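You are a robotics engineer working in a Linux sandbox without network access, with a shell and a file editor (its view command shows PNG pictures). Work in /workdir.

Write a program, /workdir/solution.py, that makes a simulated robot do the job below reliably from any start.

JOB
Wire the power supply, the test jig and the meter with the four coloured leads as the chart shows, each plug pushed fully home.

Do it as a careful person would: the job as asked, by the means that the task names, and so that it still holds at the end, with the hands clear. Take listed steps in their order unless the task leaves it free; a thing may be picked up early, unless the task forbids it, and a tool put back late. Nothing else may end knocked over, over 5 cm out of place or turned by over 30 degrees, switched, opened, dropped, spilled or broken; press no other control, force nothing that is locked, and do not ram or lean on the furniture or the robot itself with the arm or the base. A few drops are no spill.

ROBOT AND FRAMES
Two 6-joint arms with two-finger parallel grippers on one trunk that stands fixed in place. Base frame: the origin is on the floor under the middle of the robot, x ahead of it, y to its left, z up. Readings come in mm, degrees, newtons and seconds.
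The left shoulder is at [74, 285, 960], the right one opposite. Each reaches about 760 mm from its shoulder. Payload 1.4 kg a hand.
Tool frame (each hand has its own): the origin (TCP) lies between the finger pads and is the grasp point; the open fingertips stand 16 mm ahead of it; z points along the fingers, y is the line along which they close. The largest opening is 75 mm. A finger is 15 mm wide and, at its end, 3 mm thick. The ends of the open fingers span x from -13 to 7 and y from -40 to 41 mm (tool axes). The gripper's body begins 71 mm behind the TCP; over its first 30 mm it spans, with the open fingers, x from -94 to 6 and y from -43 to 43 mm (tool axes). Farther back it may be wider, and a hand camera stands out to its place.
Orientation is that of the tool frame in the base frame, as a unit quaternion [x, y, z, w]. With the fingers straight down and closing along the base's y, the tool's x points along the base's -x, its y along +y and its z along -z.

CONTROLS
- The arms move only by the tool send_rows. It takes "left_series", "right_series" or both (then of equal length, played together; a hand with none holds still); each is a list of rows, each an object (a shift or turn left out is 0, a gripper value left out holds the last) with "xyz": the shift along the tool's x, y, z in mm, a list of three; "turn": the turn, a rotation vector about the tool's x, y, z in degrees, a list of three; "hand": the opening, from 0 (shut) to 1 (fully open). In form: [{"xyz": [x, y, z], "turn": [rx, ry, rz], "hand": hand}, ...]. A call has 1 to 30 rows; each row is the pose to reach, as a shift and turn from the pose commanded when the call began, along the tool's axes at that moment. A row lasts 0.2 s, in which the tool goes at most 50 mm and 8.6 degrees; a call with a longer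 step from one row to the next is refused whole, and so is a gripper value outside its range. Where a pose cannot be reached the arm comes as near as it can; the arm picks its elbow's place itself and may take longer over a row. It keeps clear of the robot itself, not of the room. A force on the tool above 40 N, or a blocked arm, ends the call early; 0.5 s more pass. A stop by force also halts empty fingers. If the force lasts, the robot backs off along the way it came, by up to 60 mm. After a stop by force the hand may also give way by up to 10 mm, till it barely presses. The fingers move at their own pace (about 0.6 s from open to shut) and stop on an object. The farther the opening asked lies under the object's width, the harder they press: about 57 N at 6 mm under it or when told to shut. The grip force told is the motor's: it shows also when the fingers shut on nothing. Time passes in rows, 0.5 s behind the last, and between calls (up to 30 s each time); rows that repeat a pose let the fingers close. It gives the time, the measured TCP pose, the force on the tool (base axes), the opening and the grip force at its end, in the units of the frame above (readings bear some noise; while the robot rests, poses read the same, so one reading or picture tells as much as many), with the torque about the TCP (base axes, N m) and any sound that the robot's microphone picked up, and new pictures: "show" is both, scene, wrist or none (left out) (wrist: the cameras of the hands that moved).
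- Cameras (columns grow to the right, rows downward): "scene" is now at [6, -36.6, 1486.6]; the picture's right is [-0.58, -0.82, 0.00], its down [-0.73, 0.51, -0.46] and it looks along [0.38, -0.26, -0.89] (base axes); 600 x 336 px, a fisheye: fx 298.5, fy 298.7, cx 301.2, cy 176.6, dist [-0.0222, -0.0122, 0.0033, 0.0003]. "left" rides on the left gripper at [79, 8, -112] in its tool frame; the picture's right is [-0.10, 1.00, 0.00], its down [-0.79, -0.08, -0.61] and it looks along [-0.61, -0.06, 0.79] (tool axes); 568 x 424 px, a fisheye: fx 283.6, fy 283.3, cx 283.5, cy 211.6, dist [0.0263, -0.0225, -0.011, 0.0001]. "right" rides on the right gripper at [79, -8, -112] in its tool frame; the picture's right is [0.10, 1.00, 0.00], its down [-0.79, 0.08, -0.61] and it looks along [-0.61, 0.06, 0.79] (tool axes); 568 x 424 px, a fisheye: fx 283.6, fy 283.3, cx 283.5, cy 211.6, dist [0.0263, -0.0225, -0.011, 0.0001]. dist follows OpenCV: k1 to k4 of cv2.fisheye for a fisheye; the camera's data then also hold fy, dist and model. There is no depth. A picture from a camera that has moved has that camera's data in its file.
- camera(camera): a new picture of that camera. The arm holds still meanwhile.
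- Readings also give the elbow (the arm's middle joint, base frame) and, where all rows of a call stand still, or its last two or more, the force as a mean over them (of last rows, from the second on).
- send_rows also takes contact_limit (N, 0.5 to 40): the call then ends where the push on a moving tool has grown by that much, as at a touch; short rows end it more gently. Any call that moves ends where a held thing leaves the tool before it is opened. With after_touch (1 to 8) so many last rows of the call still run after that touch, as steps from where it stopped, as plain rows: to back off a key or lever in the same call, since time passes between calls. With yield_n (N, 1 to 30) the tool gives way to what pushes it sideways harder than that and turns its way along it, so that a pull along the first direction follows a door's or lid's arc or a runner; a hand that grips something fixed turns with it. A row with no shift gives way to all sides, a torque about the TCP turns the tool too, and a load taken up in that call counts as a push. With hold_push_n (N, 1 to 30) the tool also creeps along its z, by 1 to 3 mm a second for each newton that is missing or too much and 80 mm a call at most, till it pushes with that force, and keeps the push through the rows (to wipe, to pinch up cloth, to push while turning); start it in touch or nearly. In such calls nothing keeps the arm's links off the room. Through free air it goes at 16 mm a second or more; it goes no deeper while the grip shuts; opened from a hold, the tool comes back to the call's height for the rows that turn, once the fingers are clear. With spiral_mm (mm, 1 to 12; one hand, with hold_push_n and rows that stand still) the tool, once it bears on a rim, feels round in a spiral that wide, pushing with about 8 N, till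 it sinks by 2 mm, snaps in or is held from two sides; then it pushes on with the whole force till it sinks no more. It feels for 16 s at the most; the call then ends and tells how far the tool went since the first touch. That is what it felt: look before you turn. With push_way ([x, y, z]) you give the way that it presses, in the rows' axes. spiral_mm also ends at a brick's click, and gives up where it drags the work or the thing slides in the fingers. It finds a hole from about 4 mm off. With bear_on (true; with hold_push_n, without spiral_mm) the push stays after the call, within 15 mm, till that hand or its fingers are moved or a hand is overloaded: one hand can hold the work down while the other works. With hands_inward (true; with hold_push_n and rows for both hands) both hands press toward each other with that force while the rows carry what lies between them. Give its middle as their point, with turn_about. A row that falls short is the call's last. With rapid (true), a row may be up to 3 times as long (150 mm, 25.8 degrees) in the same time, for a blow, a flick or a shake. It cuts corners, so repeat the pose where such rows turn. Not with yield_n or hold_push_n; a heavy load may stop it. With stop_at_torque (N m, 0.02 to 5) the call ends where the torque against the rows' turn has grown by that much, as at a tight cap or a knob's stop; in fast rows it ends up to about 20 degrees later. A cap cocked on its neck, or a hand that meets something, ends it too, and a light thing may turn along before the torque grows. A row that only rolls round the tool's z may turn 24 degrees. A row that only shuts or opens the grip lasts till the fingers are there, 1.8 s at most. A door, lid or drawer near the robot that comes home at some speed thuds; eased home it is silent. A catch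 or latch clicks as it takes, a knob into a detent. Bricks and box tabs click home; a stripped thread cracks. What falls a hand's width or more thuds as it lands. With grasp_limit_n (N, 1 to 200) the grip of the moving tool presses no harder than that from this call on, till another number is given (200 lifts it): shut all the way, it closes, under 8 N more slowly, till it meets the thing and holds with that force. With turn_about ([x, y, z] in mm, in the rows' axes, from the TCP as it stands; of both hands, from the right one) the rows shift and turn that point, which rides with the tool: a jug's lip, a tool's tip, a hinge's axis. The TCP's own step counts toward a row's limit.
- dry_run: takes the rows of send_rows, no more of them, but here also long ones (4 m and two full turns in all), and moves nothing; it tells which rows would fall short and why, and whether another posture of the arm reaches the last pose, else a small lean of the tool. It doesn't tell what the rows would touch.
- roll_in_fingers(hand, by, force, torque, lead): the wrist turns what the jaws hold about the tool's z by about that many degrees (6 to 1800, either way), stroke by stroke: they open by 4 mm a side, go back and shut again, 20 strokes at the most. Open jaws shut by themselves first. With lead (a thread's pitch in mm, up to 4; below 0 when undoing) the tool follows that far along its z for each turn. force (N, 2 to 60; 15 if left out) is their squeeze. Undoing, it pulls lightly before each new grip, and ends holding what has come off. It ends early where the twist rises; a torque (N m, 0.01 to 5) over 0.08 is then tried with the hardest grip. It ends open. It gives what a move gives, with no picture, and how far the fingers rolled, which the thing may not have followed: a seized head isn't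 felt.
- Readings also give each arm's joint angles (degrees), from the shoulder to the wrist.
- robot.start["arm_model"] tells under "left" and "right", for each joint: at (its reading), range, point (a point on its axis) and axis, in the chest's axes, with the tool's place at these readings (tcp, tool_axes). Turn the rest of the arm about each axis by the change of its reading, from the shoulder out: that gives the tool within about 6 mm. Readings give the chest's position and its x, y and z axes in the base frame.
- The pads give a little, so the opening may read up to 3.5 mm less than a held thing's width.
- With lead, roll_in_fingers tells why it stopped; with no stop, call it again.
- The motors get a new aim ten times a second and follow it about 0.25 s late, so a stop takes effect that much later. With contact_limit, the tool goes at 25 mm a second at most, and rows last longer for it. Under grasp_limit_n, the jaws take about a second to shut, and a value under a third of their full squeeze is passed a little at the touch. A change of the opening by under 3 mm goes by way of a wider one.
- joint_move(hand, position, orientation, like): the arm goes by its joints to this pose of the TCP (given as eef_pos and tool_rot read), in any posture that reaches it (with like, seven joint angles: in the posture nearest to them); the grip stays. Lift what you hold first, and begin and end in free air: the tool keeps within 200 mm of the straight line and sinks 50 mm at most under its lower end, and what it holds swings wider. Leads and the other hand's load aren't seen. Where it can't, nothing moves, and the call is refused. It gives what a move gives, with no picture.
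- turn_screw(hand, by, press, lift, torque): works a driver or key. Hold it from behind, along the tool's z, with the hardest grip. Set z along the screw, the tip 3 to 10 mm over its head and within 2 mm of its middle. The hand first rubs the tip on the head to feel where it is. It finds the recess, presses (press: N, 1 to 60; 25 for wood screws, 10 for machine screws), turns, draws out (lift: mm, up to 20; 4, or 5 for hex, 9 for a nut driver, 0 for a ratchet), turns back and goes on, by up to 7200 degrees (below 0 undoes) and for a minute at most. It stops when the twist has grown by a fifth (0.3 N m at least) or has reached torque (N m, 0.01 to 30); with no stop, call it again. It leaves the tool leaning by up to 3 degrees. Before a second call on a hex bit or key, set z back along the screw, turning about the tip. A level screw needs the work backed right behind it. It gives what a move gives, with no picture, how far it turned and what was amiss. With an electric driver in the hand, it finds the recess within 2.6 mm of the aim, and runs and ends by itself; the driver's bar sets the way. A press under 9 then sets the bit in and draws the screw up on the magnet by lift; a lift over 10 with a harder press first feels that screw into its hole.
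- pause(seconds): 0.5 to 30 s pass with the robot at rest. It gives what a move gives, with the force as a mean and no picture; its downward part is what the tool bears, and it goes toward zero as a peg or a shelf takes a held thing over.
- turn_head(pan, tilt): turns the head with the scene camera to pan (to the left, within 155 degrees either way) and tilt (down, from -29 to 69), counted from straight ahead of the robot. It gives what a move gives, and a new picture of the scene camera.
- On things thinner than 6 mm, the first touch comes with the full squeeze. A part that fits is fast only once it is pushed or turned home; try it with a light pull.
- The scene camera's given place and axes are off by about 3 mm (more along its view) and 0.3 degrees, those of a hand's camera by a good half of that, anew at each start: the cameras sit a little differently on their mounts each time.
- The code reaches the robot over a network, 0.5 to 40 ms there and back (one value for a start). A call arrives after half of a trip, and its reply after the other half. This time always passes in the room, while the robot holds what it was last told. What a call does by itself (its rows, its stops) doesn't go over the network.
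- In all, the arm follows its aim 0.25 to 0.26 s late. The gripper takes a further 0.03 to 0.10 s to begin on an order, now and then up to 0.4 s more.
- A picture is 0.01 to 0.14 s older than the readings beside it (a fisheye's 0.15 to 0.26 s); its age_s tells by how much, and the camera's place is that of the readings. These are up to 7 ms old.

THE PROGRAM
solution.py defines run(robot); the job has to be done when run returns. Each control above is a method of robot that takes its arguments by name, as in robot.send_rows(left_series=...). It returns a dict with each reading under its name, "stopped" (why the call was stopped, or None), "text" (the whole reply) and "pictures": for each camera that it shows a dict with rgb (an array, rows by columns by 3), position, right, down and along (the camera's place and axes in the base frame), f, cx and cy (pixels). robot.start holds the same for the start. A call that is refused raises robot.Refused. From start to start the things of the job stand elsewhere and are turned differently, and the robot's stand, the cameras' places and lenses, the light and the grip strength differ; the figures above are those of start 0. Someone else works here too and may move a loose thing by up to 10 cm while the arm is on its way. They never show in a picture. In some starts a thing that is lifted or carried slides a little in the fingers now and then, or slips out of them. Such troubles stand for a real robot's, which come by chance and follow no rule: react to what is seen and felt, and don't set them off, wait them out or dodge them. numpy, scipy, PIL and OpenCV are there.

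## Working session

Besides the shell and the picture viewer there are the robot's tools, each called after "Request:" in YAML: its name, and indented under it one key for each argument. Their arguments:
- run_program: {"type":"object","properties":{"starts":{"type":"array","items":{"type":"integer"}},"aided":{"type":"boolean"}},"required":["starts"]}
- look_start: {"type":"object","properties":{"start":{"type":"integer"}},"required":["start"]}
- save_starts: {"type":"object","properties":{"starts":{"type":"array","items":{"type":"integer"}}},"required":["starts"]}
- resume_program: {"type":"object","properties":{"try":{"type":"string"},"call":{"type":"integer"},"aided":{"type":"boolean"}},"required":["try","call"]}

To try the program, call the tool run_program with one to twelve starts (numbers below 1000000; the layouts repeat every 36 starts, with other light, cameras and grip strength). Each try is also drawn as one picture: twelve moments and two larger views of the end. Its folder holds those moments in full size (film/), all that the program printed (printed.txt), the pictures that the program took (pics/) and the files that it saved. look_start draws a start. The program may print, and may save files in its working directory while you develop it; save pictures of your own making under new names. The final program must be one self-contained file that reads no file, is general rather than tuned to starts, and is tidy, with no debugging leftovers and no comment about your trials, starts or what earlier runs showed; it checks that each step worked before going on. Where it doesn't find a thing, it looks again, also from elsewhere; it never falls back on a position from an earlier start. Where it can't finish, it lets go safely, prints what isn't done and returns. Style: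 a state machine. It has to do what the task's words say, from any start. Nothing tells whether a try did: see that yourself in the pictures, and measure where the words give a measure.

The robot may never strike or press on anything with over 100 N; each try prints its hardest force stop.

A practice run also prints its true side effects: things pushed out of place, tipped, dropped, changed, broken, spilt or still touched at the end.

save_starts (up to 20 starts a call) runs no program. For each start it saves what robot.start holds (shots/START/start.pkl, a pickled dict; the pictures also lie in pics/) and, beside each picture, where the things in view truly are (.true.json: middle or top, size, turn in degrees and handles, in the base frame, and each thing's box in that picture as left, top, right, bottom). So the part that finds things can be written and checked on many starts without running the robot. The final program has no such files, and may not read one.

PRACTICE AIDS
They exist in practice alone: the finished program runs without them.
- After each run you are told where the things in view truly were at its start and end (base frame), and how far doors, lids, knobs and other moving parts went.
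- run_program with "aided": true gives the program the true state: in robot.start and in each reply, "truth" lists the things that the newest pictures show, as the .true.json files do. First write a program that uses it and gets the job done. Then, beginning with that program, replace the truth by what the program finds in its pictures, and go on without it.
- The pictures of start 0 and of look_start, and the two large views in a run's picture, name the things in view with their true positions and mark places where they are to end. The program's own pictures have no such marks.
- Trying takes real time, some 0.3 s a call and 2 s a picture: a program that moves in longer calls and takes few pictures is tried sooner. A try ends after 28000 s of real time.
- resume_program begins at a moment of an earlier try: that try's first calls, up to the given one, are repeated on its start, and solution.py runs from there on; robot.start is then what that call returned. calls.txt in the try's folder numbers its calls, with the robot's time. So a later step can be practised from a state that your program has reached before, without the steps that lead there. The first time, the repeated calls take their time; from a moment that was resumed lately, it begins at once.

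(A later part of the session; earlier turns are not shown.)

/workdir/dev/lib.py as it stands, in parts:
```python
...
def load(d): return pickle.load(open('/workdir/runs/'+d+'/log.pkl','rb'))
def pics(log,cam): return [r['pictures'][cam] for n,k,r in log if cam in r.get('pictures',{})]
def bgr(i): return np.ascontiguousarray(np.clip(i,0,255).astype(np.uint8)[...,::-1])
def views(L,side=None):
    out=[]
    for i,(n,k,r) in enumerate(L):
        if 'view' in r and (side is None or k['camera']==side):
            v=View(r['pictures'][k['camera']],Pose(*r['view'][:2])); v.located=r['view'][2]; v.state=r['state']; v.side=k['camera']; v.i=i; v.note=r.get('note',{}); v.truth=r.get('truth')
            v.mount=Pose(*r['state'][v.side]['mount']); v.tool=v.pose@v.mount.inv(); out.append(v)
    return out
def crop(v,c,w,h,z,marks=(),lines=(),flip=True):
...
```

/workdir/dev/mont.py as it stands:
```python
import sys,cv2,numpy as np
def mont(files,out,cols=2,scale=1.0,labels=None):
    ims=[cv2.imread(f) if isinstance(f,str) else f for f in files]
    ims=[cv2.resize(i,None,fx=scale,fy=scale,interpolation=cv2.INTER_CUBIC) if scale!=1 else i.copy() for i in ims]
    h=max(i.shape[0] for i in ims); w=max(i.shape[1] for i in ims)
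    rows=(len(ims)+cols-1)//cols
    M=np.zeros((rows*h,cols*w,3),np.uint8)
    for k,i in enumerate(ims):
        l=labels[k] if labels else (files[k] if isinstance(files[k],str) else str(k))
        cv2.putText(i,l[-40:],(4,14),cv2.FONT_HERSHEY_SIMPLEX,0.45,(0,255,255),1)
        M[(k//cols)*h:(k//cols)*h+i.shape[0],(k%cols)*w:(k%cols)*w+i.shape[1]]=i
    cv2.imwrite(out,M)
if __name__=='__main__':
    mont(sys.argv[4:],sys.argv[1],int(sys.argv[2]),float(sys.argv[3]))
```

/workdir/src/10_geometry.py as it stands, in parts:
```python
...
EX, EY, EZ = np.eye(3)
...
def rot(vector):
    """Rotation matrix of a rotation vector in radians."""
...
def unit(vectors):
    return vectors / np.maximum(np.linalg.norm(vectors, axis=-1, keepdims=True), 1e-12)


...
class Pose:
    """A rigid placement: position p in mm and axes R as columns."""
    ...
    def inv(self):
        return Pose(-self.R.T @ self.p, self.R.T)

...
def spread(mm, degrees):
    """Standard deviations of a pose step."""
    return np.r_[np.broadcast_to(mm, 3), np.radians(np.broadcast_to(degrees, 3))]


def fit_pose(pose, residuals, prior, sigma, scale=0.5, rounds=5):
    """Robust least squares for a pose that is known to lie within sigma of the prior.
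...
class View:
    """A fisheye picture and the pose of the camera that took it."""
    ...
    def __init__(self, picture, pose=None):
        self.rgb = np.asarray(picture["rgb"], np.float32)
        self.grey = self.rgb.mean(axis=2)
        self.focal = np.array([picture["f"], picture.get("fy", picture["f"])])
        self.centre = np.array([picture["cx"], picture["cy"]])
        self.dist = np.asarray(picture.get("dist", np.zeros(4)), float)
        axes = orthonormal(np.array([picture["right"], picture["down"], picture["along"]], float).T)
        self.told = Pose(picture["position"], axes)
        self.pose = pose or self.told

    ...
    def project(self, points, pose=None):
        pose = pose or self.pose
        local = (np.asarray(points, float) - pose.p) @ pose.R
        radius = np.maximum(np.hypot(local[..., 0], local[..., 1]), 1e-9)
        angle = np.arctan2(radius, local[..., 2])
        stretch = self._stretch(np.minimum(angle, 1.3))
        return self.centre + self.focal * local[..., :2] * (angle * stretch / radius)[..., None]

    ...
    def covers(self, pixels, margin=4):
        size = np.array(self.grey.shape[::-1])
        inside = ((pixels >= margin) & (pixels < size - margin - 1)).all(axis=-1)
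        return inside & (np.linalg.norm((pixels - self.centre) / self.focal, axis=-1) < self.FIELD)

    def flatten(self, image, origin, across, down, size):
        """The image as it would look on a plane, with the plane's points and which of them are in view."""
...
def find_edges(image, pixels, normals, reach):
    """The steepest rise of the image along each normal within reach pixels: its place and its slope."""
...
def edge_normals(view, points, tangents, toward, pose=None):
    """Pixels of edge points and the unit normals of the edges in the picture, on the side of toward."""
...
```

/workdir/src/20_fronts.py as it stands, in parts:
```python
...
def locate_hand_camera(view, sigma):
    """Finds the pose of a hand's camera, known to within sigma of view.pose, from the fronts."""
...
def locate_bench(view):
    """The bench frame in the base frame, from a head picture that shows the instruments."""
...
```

View /workdir/v/a.png

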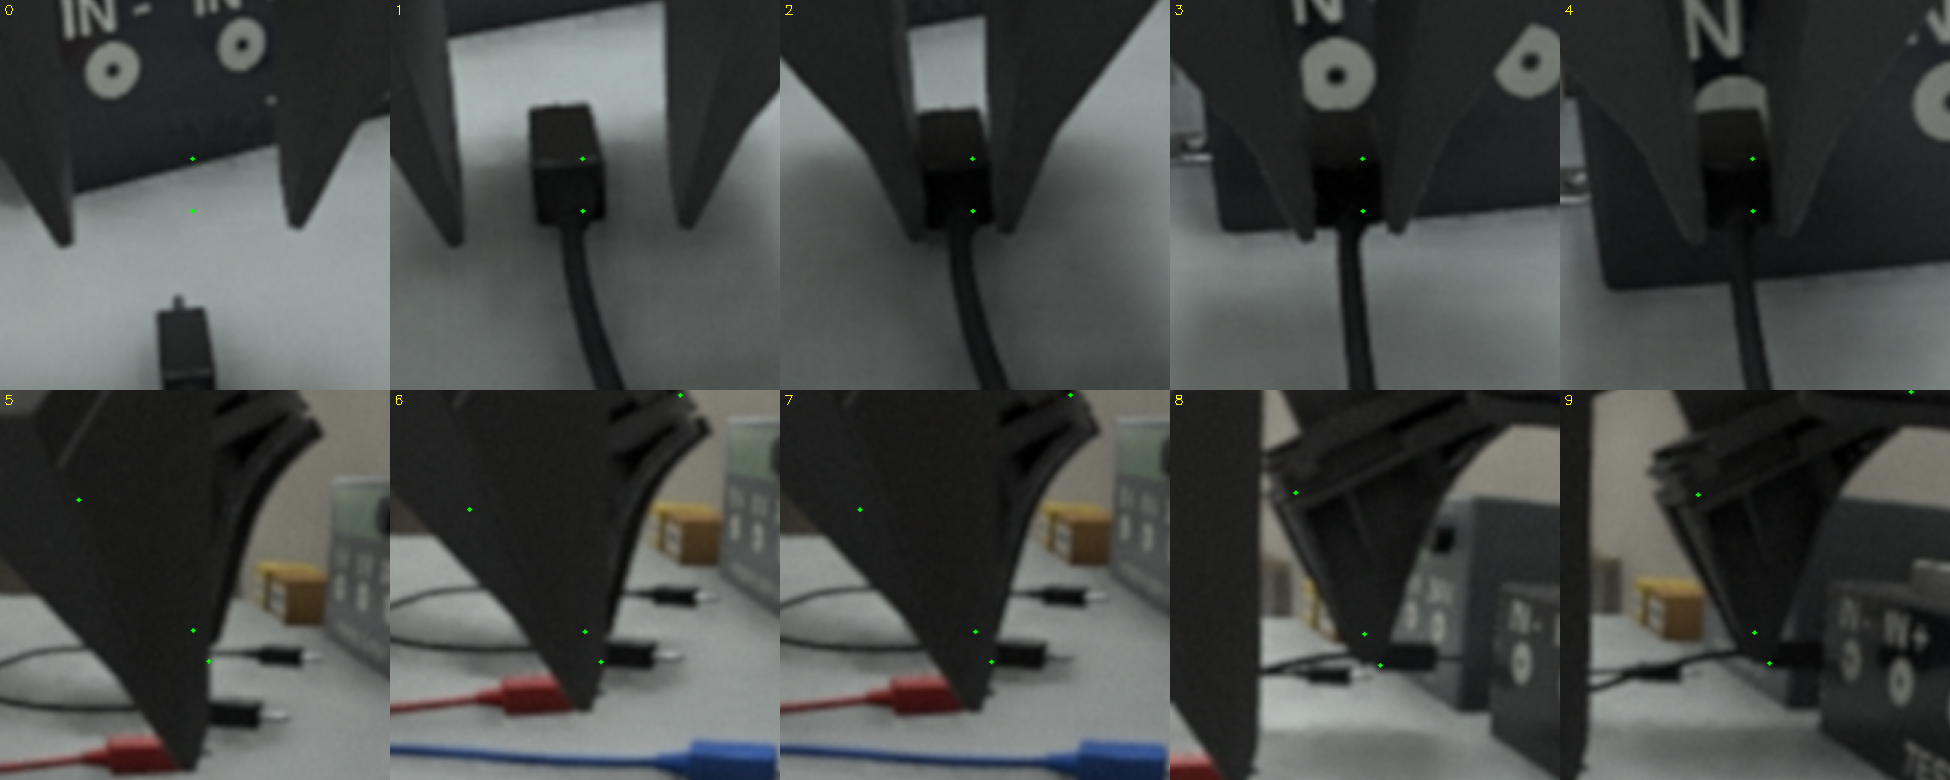

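View /workdir/v/b.png

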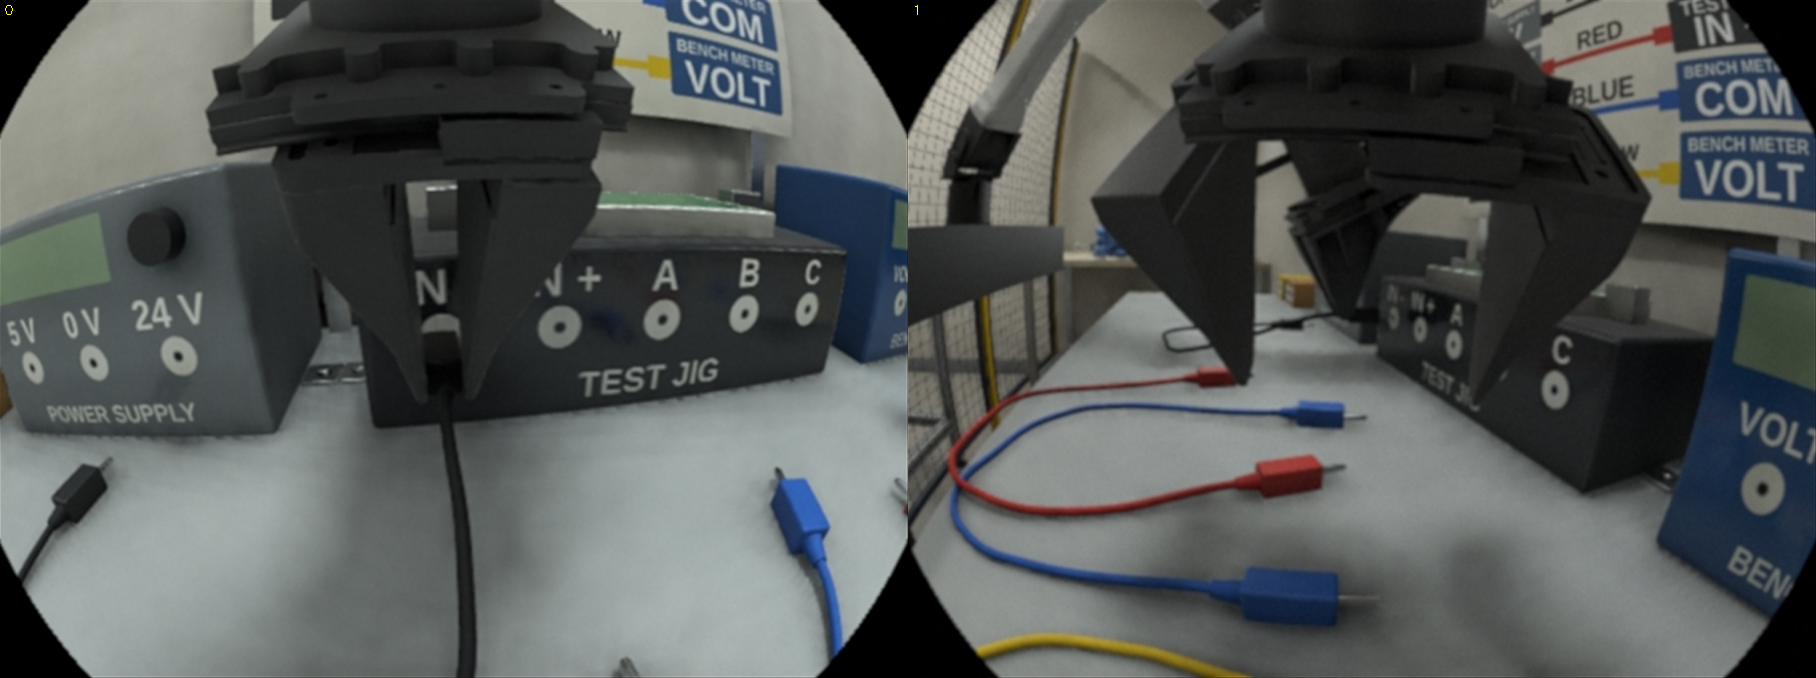

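```bash
cd /workdir; cat >> dev/lib.py <<'E'
def grid_img(v,frame,a,b,ra,rb,res,step=10,gamma=1.0):
    """plane through frame.p with axes a (right), b (up) in frame coordinates"""
    A=frame.R@a; Bv=frame.R@b
    o=frame.p+A*ra[0]+Bv*rb[1]; size=(int((ra[1]-ra[0])/res),int((rb[1]-rb[0])/res))
    im=v.flatten(v.rgb,o,A*res,-Bv*res,size)[0]; im=bgr(255*(im/255)**gamma)
    for x in range(int(math.ceil(ra[0]/step))*step,int(ra[1]),step):
        cv2.putText(im,str(x),(int((x-ra[0])/res)-8,size[1]-4),0,0.35,(0,0,255),1)
        for y in range(int(math.ceil(rb[0]/step))*step,int(rb[1]),step):
            cv2.circle(im,(int(round((x-ra[0])/res)),int(round((rb[1]-y)/res))),1,(0,255,0) if x==0 or y==0 else (0,0,255),-1)
    for y in range(int(math.ceil(rb[0]/step))*step,int(rb[1]),step): cv2.putText(im,str(y),(0,int((rb[1]-y)/res)+4),0,0.35,(0,0,255),1)
    return im
E
python3 - <<'E'
exec(open('/workdir/dev/lib.py').read())
L=load('009_start1'); vl=views(L,'left')[3:]; vr=views(L,'right')[3:]
v=vr[5]; t=Pose(*v.state['left']['pose'])
a=grid_img(v,t@Pose([0,-4,0]),-EX,-EZ,(-30,110),(-50,100),0.2,gamma=0.55)
v=vr[7]
b=grid_img(v,Pose([390-540,-159,6.5],rot(math.radians(-18)*EZ)),EX,EZ,(-50,40),(-15,20),0.12,5,0.7)
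c=grid_img(v,Pose([406-540,-85,6.5],rot(math.radians(8)*EZ)),EX,EZ,(-50,40),(-15,20),0.12,5,0.7)
d=grid_img(vl[8],Pose([384-540,62,13],rot(math.radians(6)*EZ)),EX,EY,(-50,40),(-10,10),0.12,5,0.7)
r=np.vstack([b,c,d])[:750]; r=np.pad(r,((0,750-len(r)),(0,0),(0,0)))
cv2.imwrite('v/a.png',np.hstack([a,r]))
E
```

```text
(no output)
```

View /workdir/v/a.png

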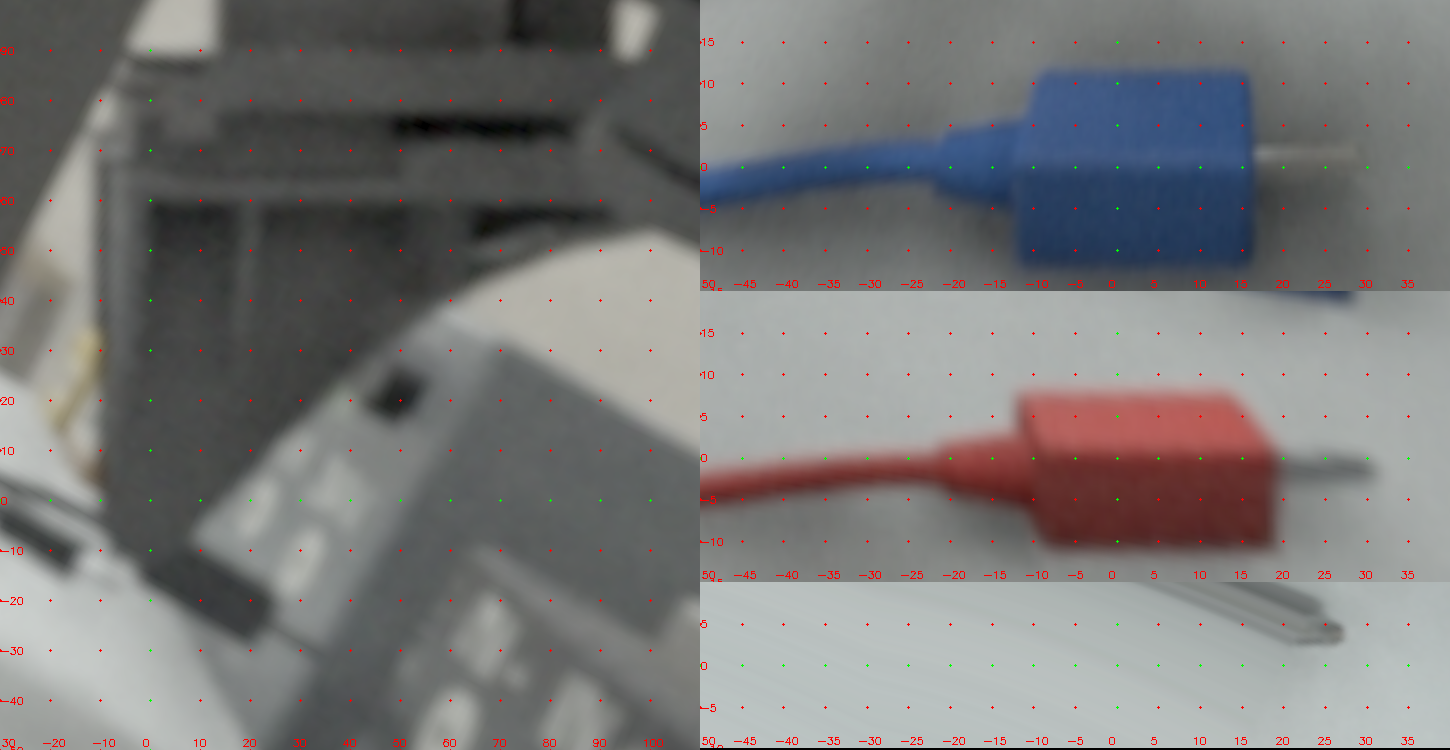

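```bash
cd /workdir; cat > src/30_plugs.py <<'E'
# --------------------------------------------------------------------------- the plugs
# Plug frame: the origin is the middle of the body's front face, x runs along the pin.

BODY_LENGTH, HALF_WIDTH, BEVEL, PIN_LENGTH, SLEEVE_LENGTH = 28.0, 6.5, 1.0, 14.0, 10.0
BODY_CENTRE = np.array([-BODY_LENGTH / 2, 0.0, 0.0])
BODY_HALF = np.array([BODY_LENGTH / 2, HALF_WIDTH, HALF_WIDTH])
PIN_TIP = PIN_LENGTH * EX


def body_edges():
    """Points along the twelve edges of a plug's body, their tangents and the normals of the faces beside them."""
    edges, core = [], BODY_HALF - BEVEL
    for along in range(3):
        a, b = [axis for axis in range(3) if axis != along]
        for sign_a, sign_b in itertools.product((-1, 1), repeat=2):
            first, second, tangent = sign_a * np.eye(3)[a], sign_b * np.eye(3)[b], np.eye(3)[along]
            for share in np.linspace(-0.85, 0.85, 12 if along == 0 else 6):
                edges.append((BODY_CENTRE + core * (first + second + share * tangent), tangent, first, second))
    return tuple(np.array(column) for column in zip(*edges))


BODY_EDGES = body_edges()


def outline(eye):
    """The body's outline from an eye in the plug frame: points, tangents and outward normals."""
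    points, tangents, first, second = BODY_EDGES
    sight = eye - points
    rim = (sight * first).sum(axis=1) * (sight * second).sum(axis=1) < 0
    outward = unit(np.cross(tangents[rim], sight[rim]))
    outward *= np.sign((outward * (first + second)[rim]).sum(axis=1))[:, None]
    points = points[rim] + BEVEL * outward
    sleeve = np.linspace(-BODY_LENGTH - SLEEVE_LENGTH - 10, -BODY_LENGTH, 8)[:, None] * EX
    misses = np.linalg.norm(np.cross(unit(eye - points)[:, None], sleeve - points[:, None]), axis=2)
    clear = (misses > np.linspace(2.5, 4.2, 8)).all(axis=1)
    return points[clear], tangents[rim][clear], outward[clear]


def colour_maps(view):
    """For each lead's colour, a map that is near 0 on the bare bench and near 1 on that colour."""
    if view.maps is None:
        spots = np.array([[x, y, 0.0] for x in np.arange(-260, -10, 12) for y in np.arange(-420, 421, 12)])
        pixels = view.project(spots)
        values = view.rgb[tuple(np.rint(pixels[view.covers(pixels)]).astype(int).T[::-1])].reshape(-1, 3)
        if len(values) < 20:
            values = view.rgb[::8, ::8].reshape(-1, 3)
        light = values[values.sum(axis=1) >= np.median(values.sum(axis=1))]
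        red, green, blue = np.moveaxis(view.rgb / np.median(light, axis=0), -1, 0)
        top = np.maximum(np.maximum(red, green), blue)
        view.maps = {"red": (red - green) / 0.6,
                     "blue": (blue - red) / 0.55,
                     "yellow": (green - blue) / 0.65,
                     "black": (1 - top) / 0.75}
    return view.maps


def fit_plug(views, colour, pose, sigma, reaches=(4, 2.5, 1.5), hidden=None):
    """Draws a rough plug pose onto the body's outline. Gives the pose and the share of the outline found."""
    prior = pose
    for reach in reaches:
        matches, sought = [], 0
        for view in views:
            points, tangents, outward = outline(pose.inv()(view.pose.p))
            pixels, normals = edge_normals(view, pose(points), tangents @ pose.R.T, -outward @ pose.R.T)
            found, slope = find_edges(colour_maps(view)[colour], pixels, normals, reach)
            visible = view.covers(pixels)
            if hidden is not None:
                visible &= ~hidden(view, pose(points))
            good = visible & (slope > 0.04)
            matches.append((view, points[good], found[good], normals[good]))
            sought += visible.sum()
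        if sum(len(match[1]) for match in matches) < 8:
            return pose, 0.0
        pose, error, _ = fit_pose(
            pose, lambda trial: np.concatenate([((view.project(trial(points)) - found) * normals).sum(axis=1)
                                                for view, points, found, normals in matches]),
            prior, sigma, scale=0.3 * reach)
    return pose, (np.abs(error) < 0.8).sum() / sought


def lying(x, y, heading):
    return Pose((x, y, HALF_WIDTH), rot(heading * EZ))


def heading_of(pose):
    return math.atan2(pose.R[1, 0], pose.R[0, 0])


E
sed -i 's/        self.pose = pose or self.told/        self.pose = pose or self.told\n        self.located = False\n        self.maps = None/' src/10_geometry.py
cat > dev/an6.py <<'E'
exec(open('/workdir/dev/lib.py').read())
from scipy.optimize import least_squares
L=load('009_start1'); V=views(L)
T=[('red',384,62,6),('red',406,-85,8),('blue',440,-17,-17),('blue',390,-159,-18),('yellow',444,-234,-31),('black',428,125,-21),('black',482,265,-21)]
rows=[]
for c,x,y,hd in T:
    P0=lying(x-540,y,math.radians(hd))@Pose([12,0,0]); out=[]
    for v in V[:9]+V[-1:]:
        if not v.covers(v.project(P0.p),20) or np.linalg.norm(v.pose.p-P0.p)>300: continue
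        P,s=fit_plug([v],c,P0,spread((5,5,.3),(.3,.3,4)),(6,4,2,1.5))
        if s<.7: continue
        d=P0.inv()@P; out.append('%.1f,%.1f,%.1f(%.2f)'%(d.p[0],d.p[1],np.degrees(heading_of(d)),s))
        pts,tg,ow=outline(P.inv()(v.pose.p)); px,n=edge_normals(v,P(pts),tg@P.R.T,-ow@P.R.T); f,sl=find_edges(colour_maps(v)[c],px,n,1.5)
        e=-((f-px)*n).sum(1)*np.linalg.norm(v.pose.p-P.p)/283
        for o,ee,t in zip(ow,e,tg):
            if abs(ee)<.8: rows.append((c=='black',np.abs(o[0]),np.abs(o[1])+np.abs(o[2]),1,ee))
    print(c,out)
rows=np.array(rows,float)
for b in (0,1):
    r=rows[rows[:,0]==b]; x=np.linalg.lstsq(r[:,1:4],r[:,4],rcond=None)[0]; print('black' if b else 'colour','d(core len/2), d(core w/2), d(bevel)',x,len(r))
E
python3 dev/an6.py
```

```text
red ['3.3,0.3,-2.2(0.81)']
red []
blue []
blue ['3.4,2.6,3.2(0.72)']
yellow []
black ['2.8,2.1,-1.7(0.91)', '3.3,2.1,2.2(0.80)', '3.0,2.5,-1.9(0.84)', '2.8,2.6,-0.1(0.91)', '2.6,2.3,-0.9(0.82)']
black ['2.6,1.7,3.2(0.74)', '2.9,1.5,3.8(0.71)']
colour d(core len/2), d(core w/2), d(bevel) [-0.6  -0.95  0.97] 66
black d(core len/2), d(core w/2), d(bevel) [ 0.19 -0.11 -0.18] 263
```

```bash
cd /workdir; cat >> dev/lib.py <<'E'
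def plug_crop(v,c,P,w=100,h=70,z=4,maps=False):
    pts,tg,ow=outline(P.inv()(v.pose.p))
    u=v
    if maps:
        import copy; u=copy.copy(v); u.rgb=np.repeat(colour_maps(v)[c][...,None],3,2)*170+30
    return crop(u,v.project(P(BODY_CENTRE)),w,h,z,[(v.project(P(pts)),(0,255,0)),(v.project(P(PIN_TIP)),(255,0,255))])
E
cat > dev/an6.py <<'E'
exec(open('/workdir/dev/lib.py').read())
L=load('009_start1'); V=views(L)
T=[('red',384,62,6),('red',406,-85,8),('blue',440,-17,-17),('blue',390,-159,-18),('yellow',444,-234,-31)]
ims=[];lab=[]
for c,x,y,hd in T:
    P0=lying(x-540,y+2,math.radians(hd))@Pose([15,0,0])
    vs=sorted([v for v in V if v.covers(v.project(P0(BODY_CENTRE)),20)],key=lambda v:np.linalg.norm(v.pose.p-P0.p))
    v=vs[0]
    P,s=fit_plug([v],c,P0,spread((5,5,.3),(.3,.3,4)),(6,4,2,1.5))
    ims+=[plug_crop(v,c,P,120,80,3),plug_crop(v,c,P,120,80,3,True)]; lab+=['%s %.2f'%(v.side,s),str((P0.inv()@P).p)]
mont(ims[::2]+ims[1::2],'v/a.png',5,1,lab[::2]+lab[1::2])
E
python3 dev/an6.py
```

```text
(no output)
```

View /workdir/v/a.png

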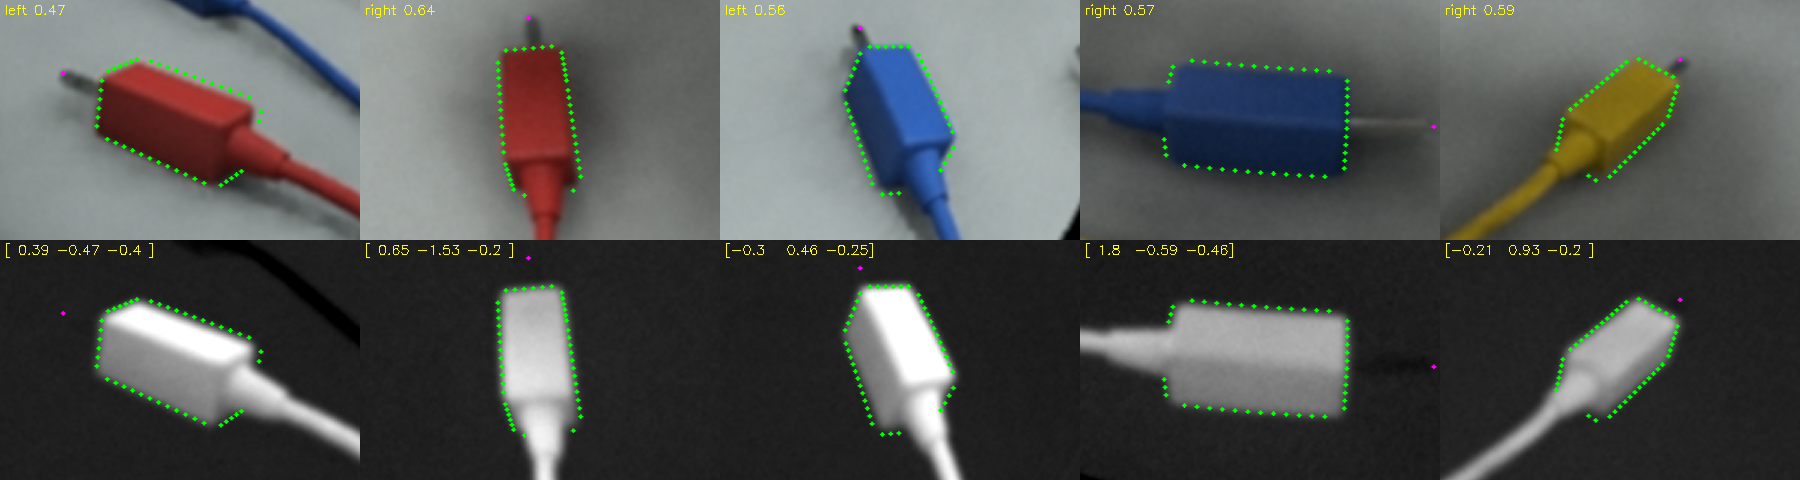

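```bash
cd /workdir; cat > dev/an6.py <<'E'
exec(open('/workdir/dev/lib.py').read())
L=load('009_start1'); V=views(L)
L2=load('008_start1'); B=locate_bench(View(pics(L2,'scene')[1]))
for n,k,r in L2:
    if n=='camera' and 'tag' not in r:
        v=View(r['pictures'][k['camera']]); v.pose=B.inv()@v.told; f=locate_hand_camera(v,spread(10,3.5))
        if f and f.support>200: v.pose=f.pose; V.insert(0,v)
T=[('red',384,62,6),('red',406,-85,8),('blue',440,-17,-17),('blue',390,-159,-18),('yellow',444,-234,-31),('black',428,125,-21),('black',482,265,-21)]
def setdims(l,w,b):
    global BODY_LENGTH,HALF_WIDTH,BEVEL,BODY_CENTRE,BODY_HALF,BODY_EDGES
    BODY_LENGTH,HALF_WIDTH,BEVEL=l,w,b; BODY_CENTRE=np.array([-l/2,0,0]); BODY_HALF=np.array([l/2,w,w]); BODY_EDGES=body_edges()
for l,w,b in [(28,6.5,1),(26,6.5,1),(26,6.25,1),(26,6.0,1),(26,6.25,1.5),(26,6.5,2),(25,6.25,1),(27,6.25,1)]:
    setdims(l,w,b); S={}; O=[]
    for c,x,y,hd in T:
        P0=lying(x-540,y+1,math.radians(hd))@Pose([14,0,0])
        for v in V[:-12]:
            if not v.covers(v.project(P0(BODY_CENTRE)),30) or np.linalg.norm(v.pose.p-P0.p)>220: continue
            P,s=fit_plug([v],c,P0,spread((5,5,1),(.3,.3,4)),(6,4,2,1.5))
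            pts,tg,ow=outline(P.inv()(v.pose.p)); px,n=edge_normals(v,P(pts),tg@P.R.T,-ow@P.R.T); f,sl=find_edges(colour_maps(v)[c],px,n,2)
            e=-((f-px)*n).sum(1)
            if s>.4: S.setdefault(c,[]).append((s,np.median(np.abs(e)),np.mean(np.clip(e,-1,1)),P.p[2]-6.5)); O.append((P0.inv()@P).p)
    print(l,w,b,{c:(len(x),np.median(x,0)) for c,x in S.items()},np.median(O,0))
E
python3 dev/an6.py
```

```text
28 6.5 1 {'red': (17, array([ 0.88,  0.35, -0.4 , -3.5 ])), 'blue': (13, array([ 0.79,  0.39, -0.4 , -2.3 ])), 'yellow': (4, array([ 0.73,  0.38, -0.42, -2.91])), 'black': (8, array([ 0.98,  0.21, -0.27, -2.71]))} [ 3.38  1.36 -2.92]
26 6.5 1 {'red': (18, array([ 0.73,  0.44, -0.28, -1.14])), 'blue': (13, array([ 0.73,  0.34, -0.36, -1.19])), 'yellow': (4, array([ 0.73,  0.37, -0.32, -1.24])), 'black': (9, array([ 0.95,  0.25, -0.19, -1.43]))} [ 1.7   0.65 -1.19]
26 6.25 1 {'red': (17, array([ 0.95,  0.23, -0.03, -0.56])), 'blue': (13, array([ 0.95,  0.22, -0.11, -0.98])), 'yellow': (4, array([ 0.94,  0.22, -0.1 , -1.15])), 'black': (9, array([ 0.98,  0.1 ,  0.01, -0.1 ]))} [ 1.31  0.55 -0.57]
26 6.0 1 {'red': (17, array([0.98, 0.13, 0.12, 1.09])), 'blue': (13, array([0.95, 0.14, 0.08, 0.49])), 'yellow': (4, array([0.97, 0.1 , 0.06, 0.57])), 'black': (9, array([0.98, 0.15, 0.19, 1.62]))} [-0.09  0.29  1.55]
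26 6.25 1.5 {'red': (17, array([0.93, 0.11, 0.08, 0.48])), 'blue': (13, array([ 0.9 ,  0.18,  0.02, -0.16])), 'yellow': (4, array([ 0.97,  0.12, -0.  , -0.3 ])), 'black': (9, array([0.98, 0.1 , 0.04, 0.07]))} [0.85 0.55 0.19]
26 6.5 2 {'red': (18, array([ 0.88,  0.19,  0.04, -0.63])), 'blue': (13, array([ 0.9 ,  0.26, -0.07, -0.51])), 'yellow': (4, array([ 0.94,  0.27, -0.08, -1.08])), 'black': (9, array([ 0.98,  0.16, -0.07, -1.56]))} [ 1.88  0.38 -0.69]
25 6.25 1 {'red': (18, array([ 0.86,  0.15,  0.06, -1.09])), 'blue': (13, array([ 0.86,  0.27, -0.02, -0.97])), 'yellow': (4, array([ 0.93,  0.23, -0.04, -1.06])), 'black': (9, array([ 0.95,  0.12,  0.04, -0.17]))} [ 1.62  0.58 -0.65]
27 6.25 1 {'red': (17, array([ 1.  ,  0.14, -0.09, -1.37])), 'blue': (13, array([ 0.98,  0.18, -0.15, -1.42])), 'yellow': (4, array([ 1.  ,  0.18, -0.13, -1.49])), 'black': (8, array([ 1.  ,  0.08, -0.03, -0.65]))} [ 2.13  0.78 -1.02]
```

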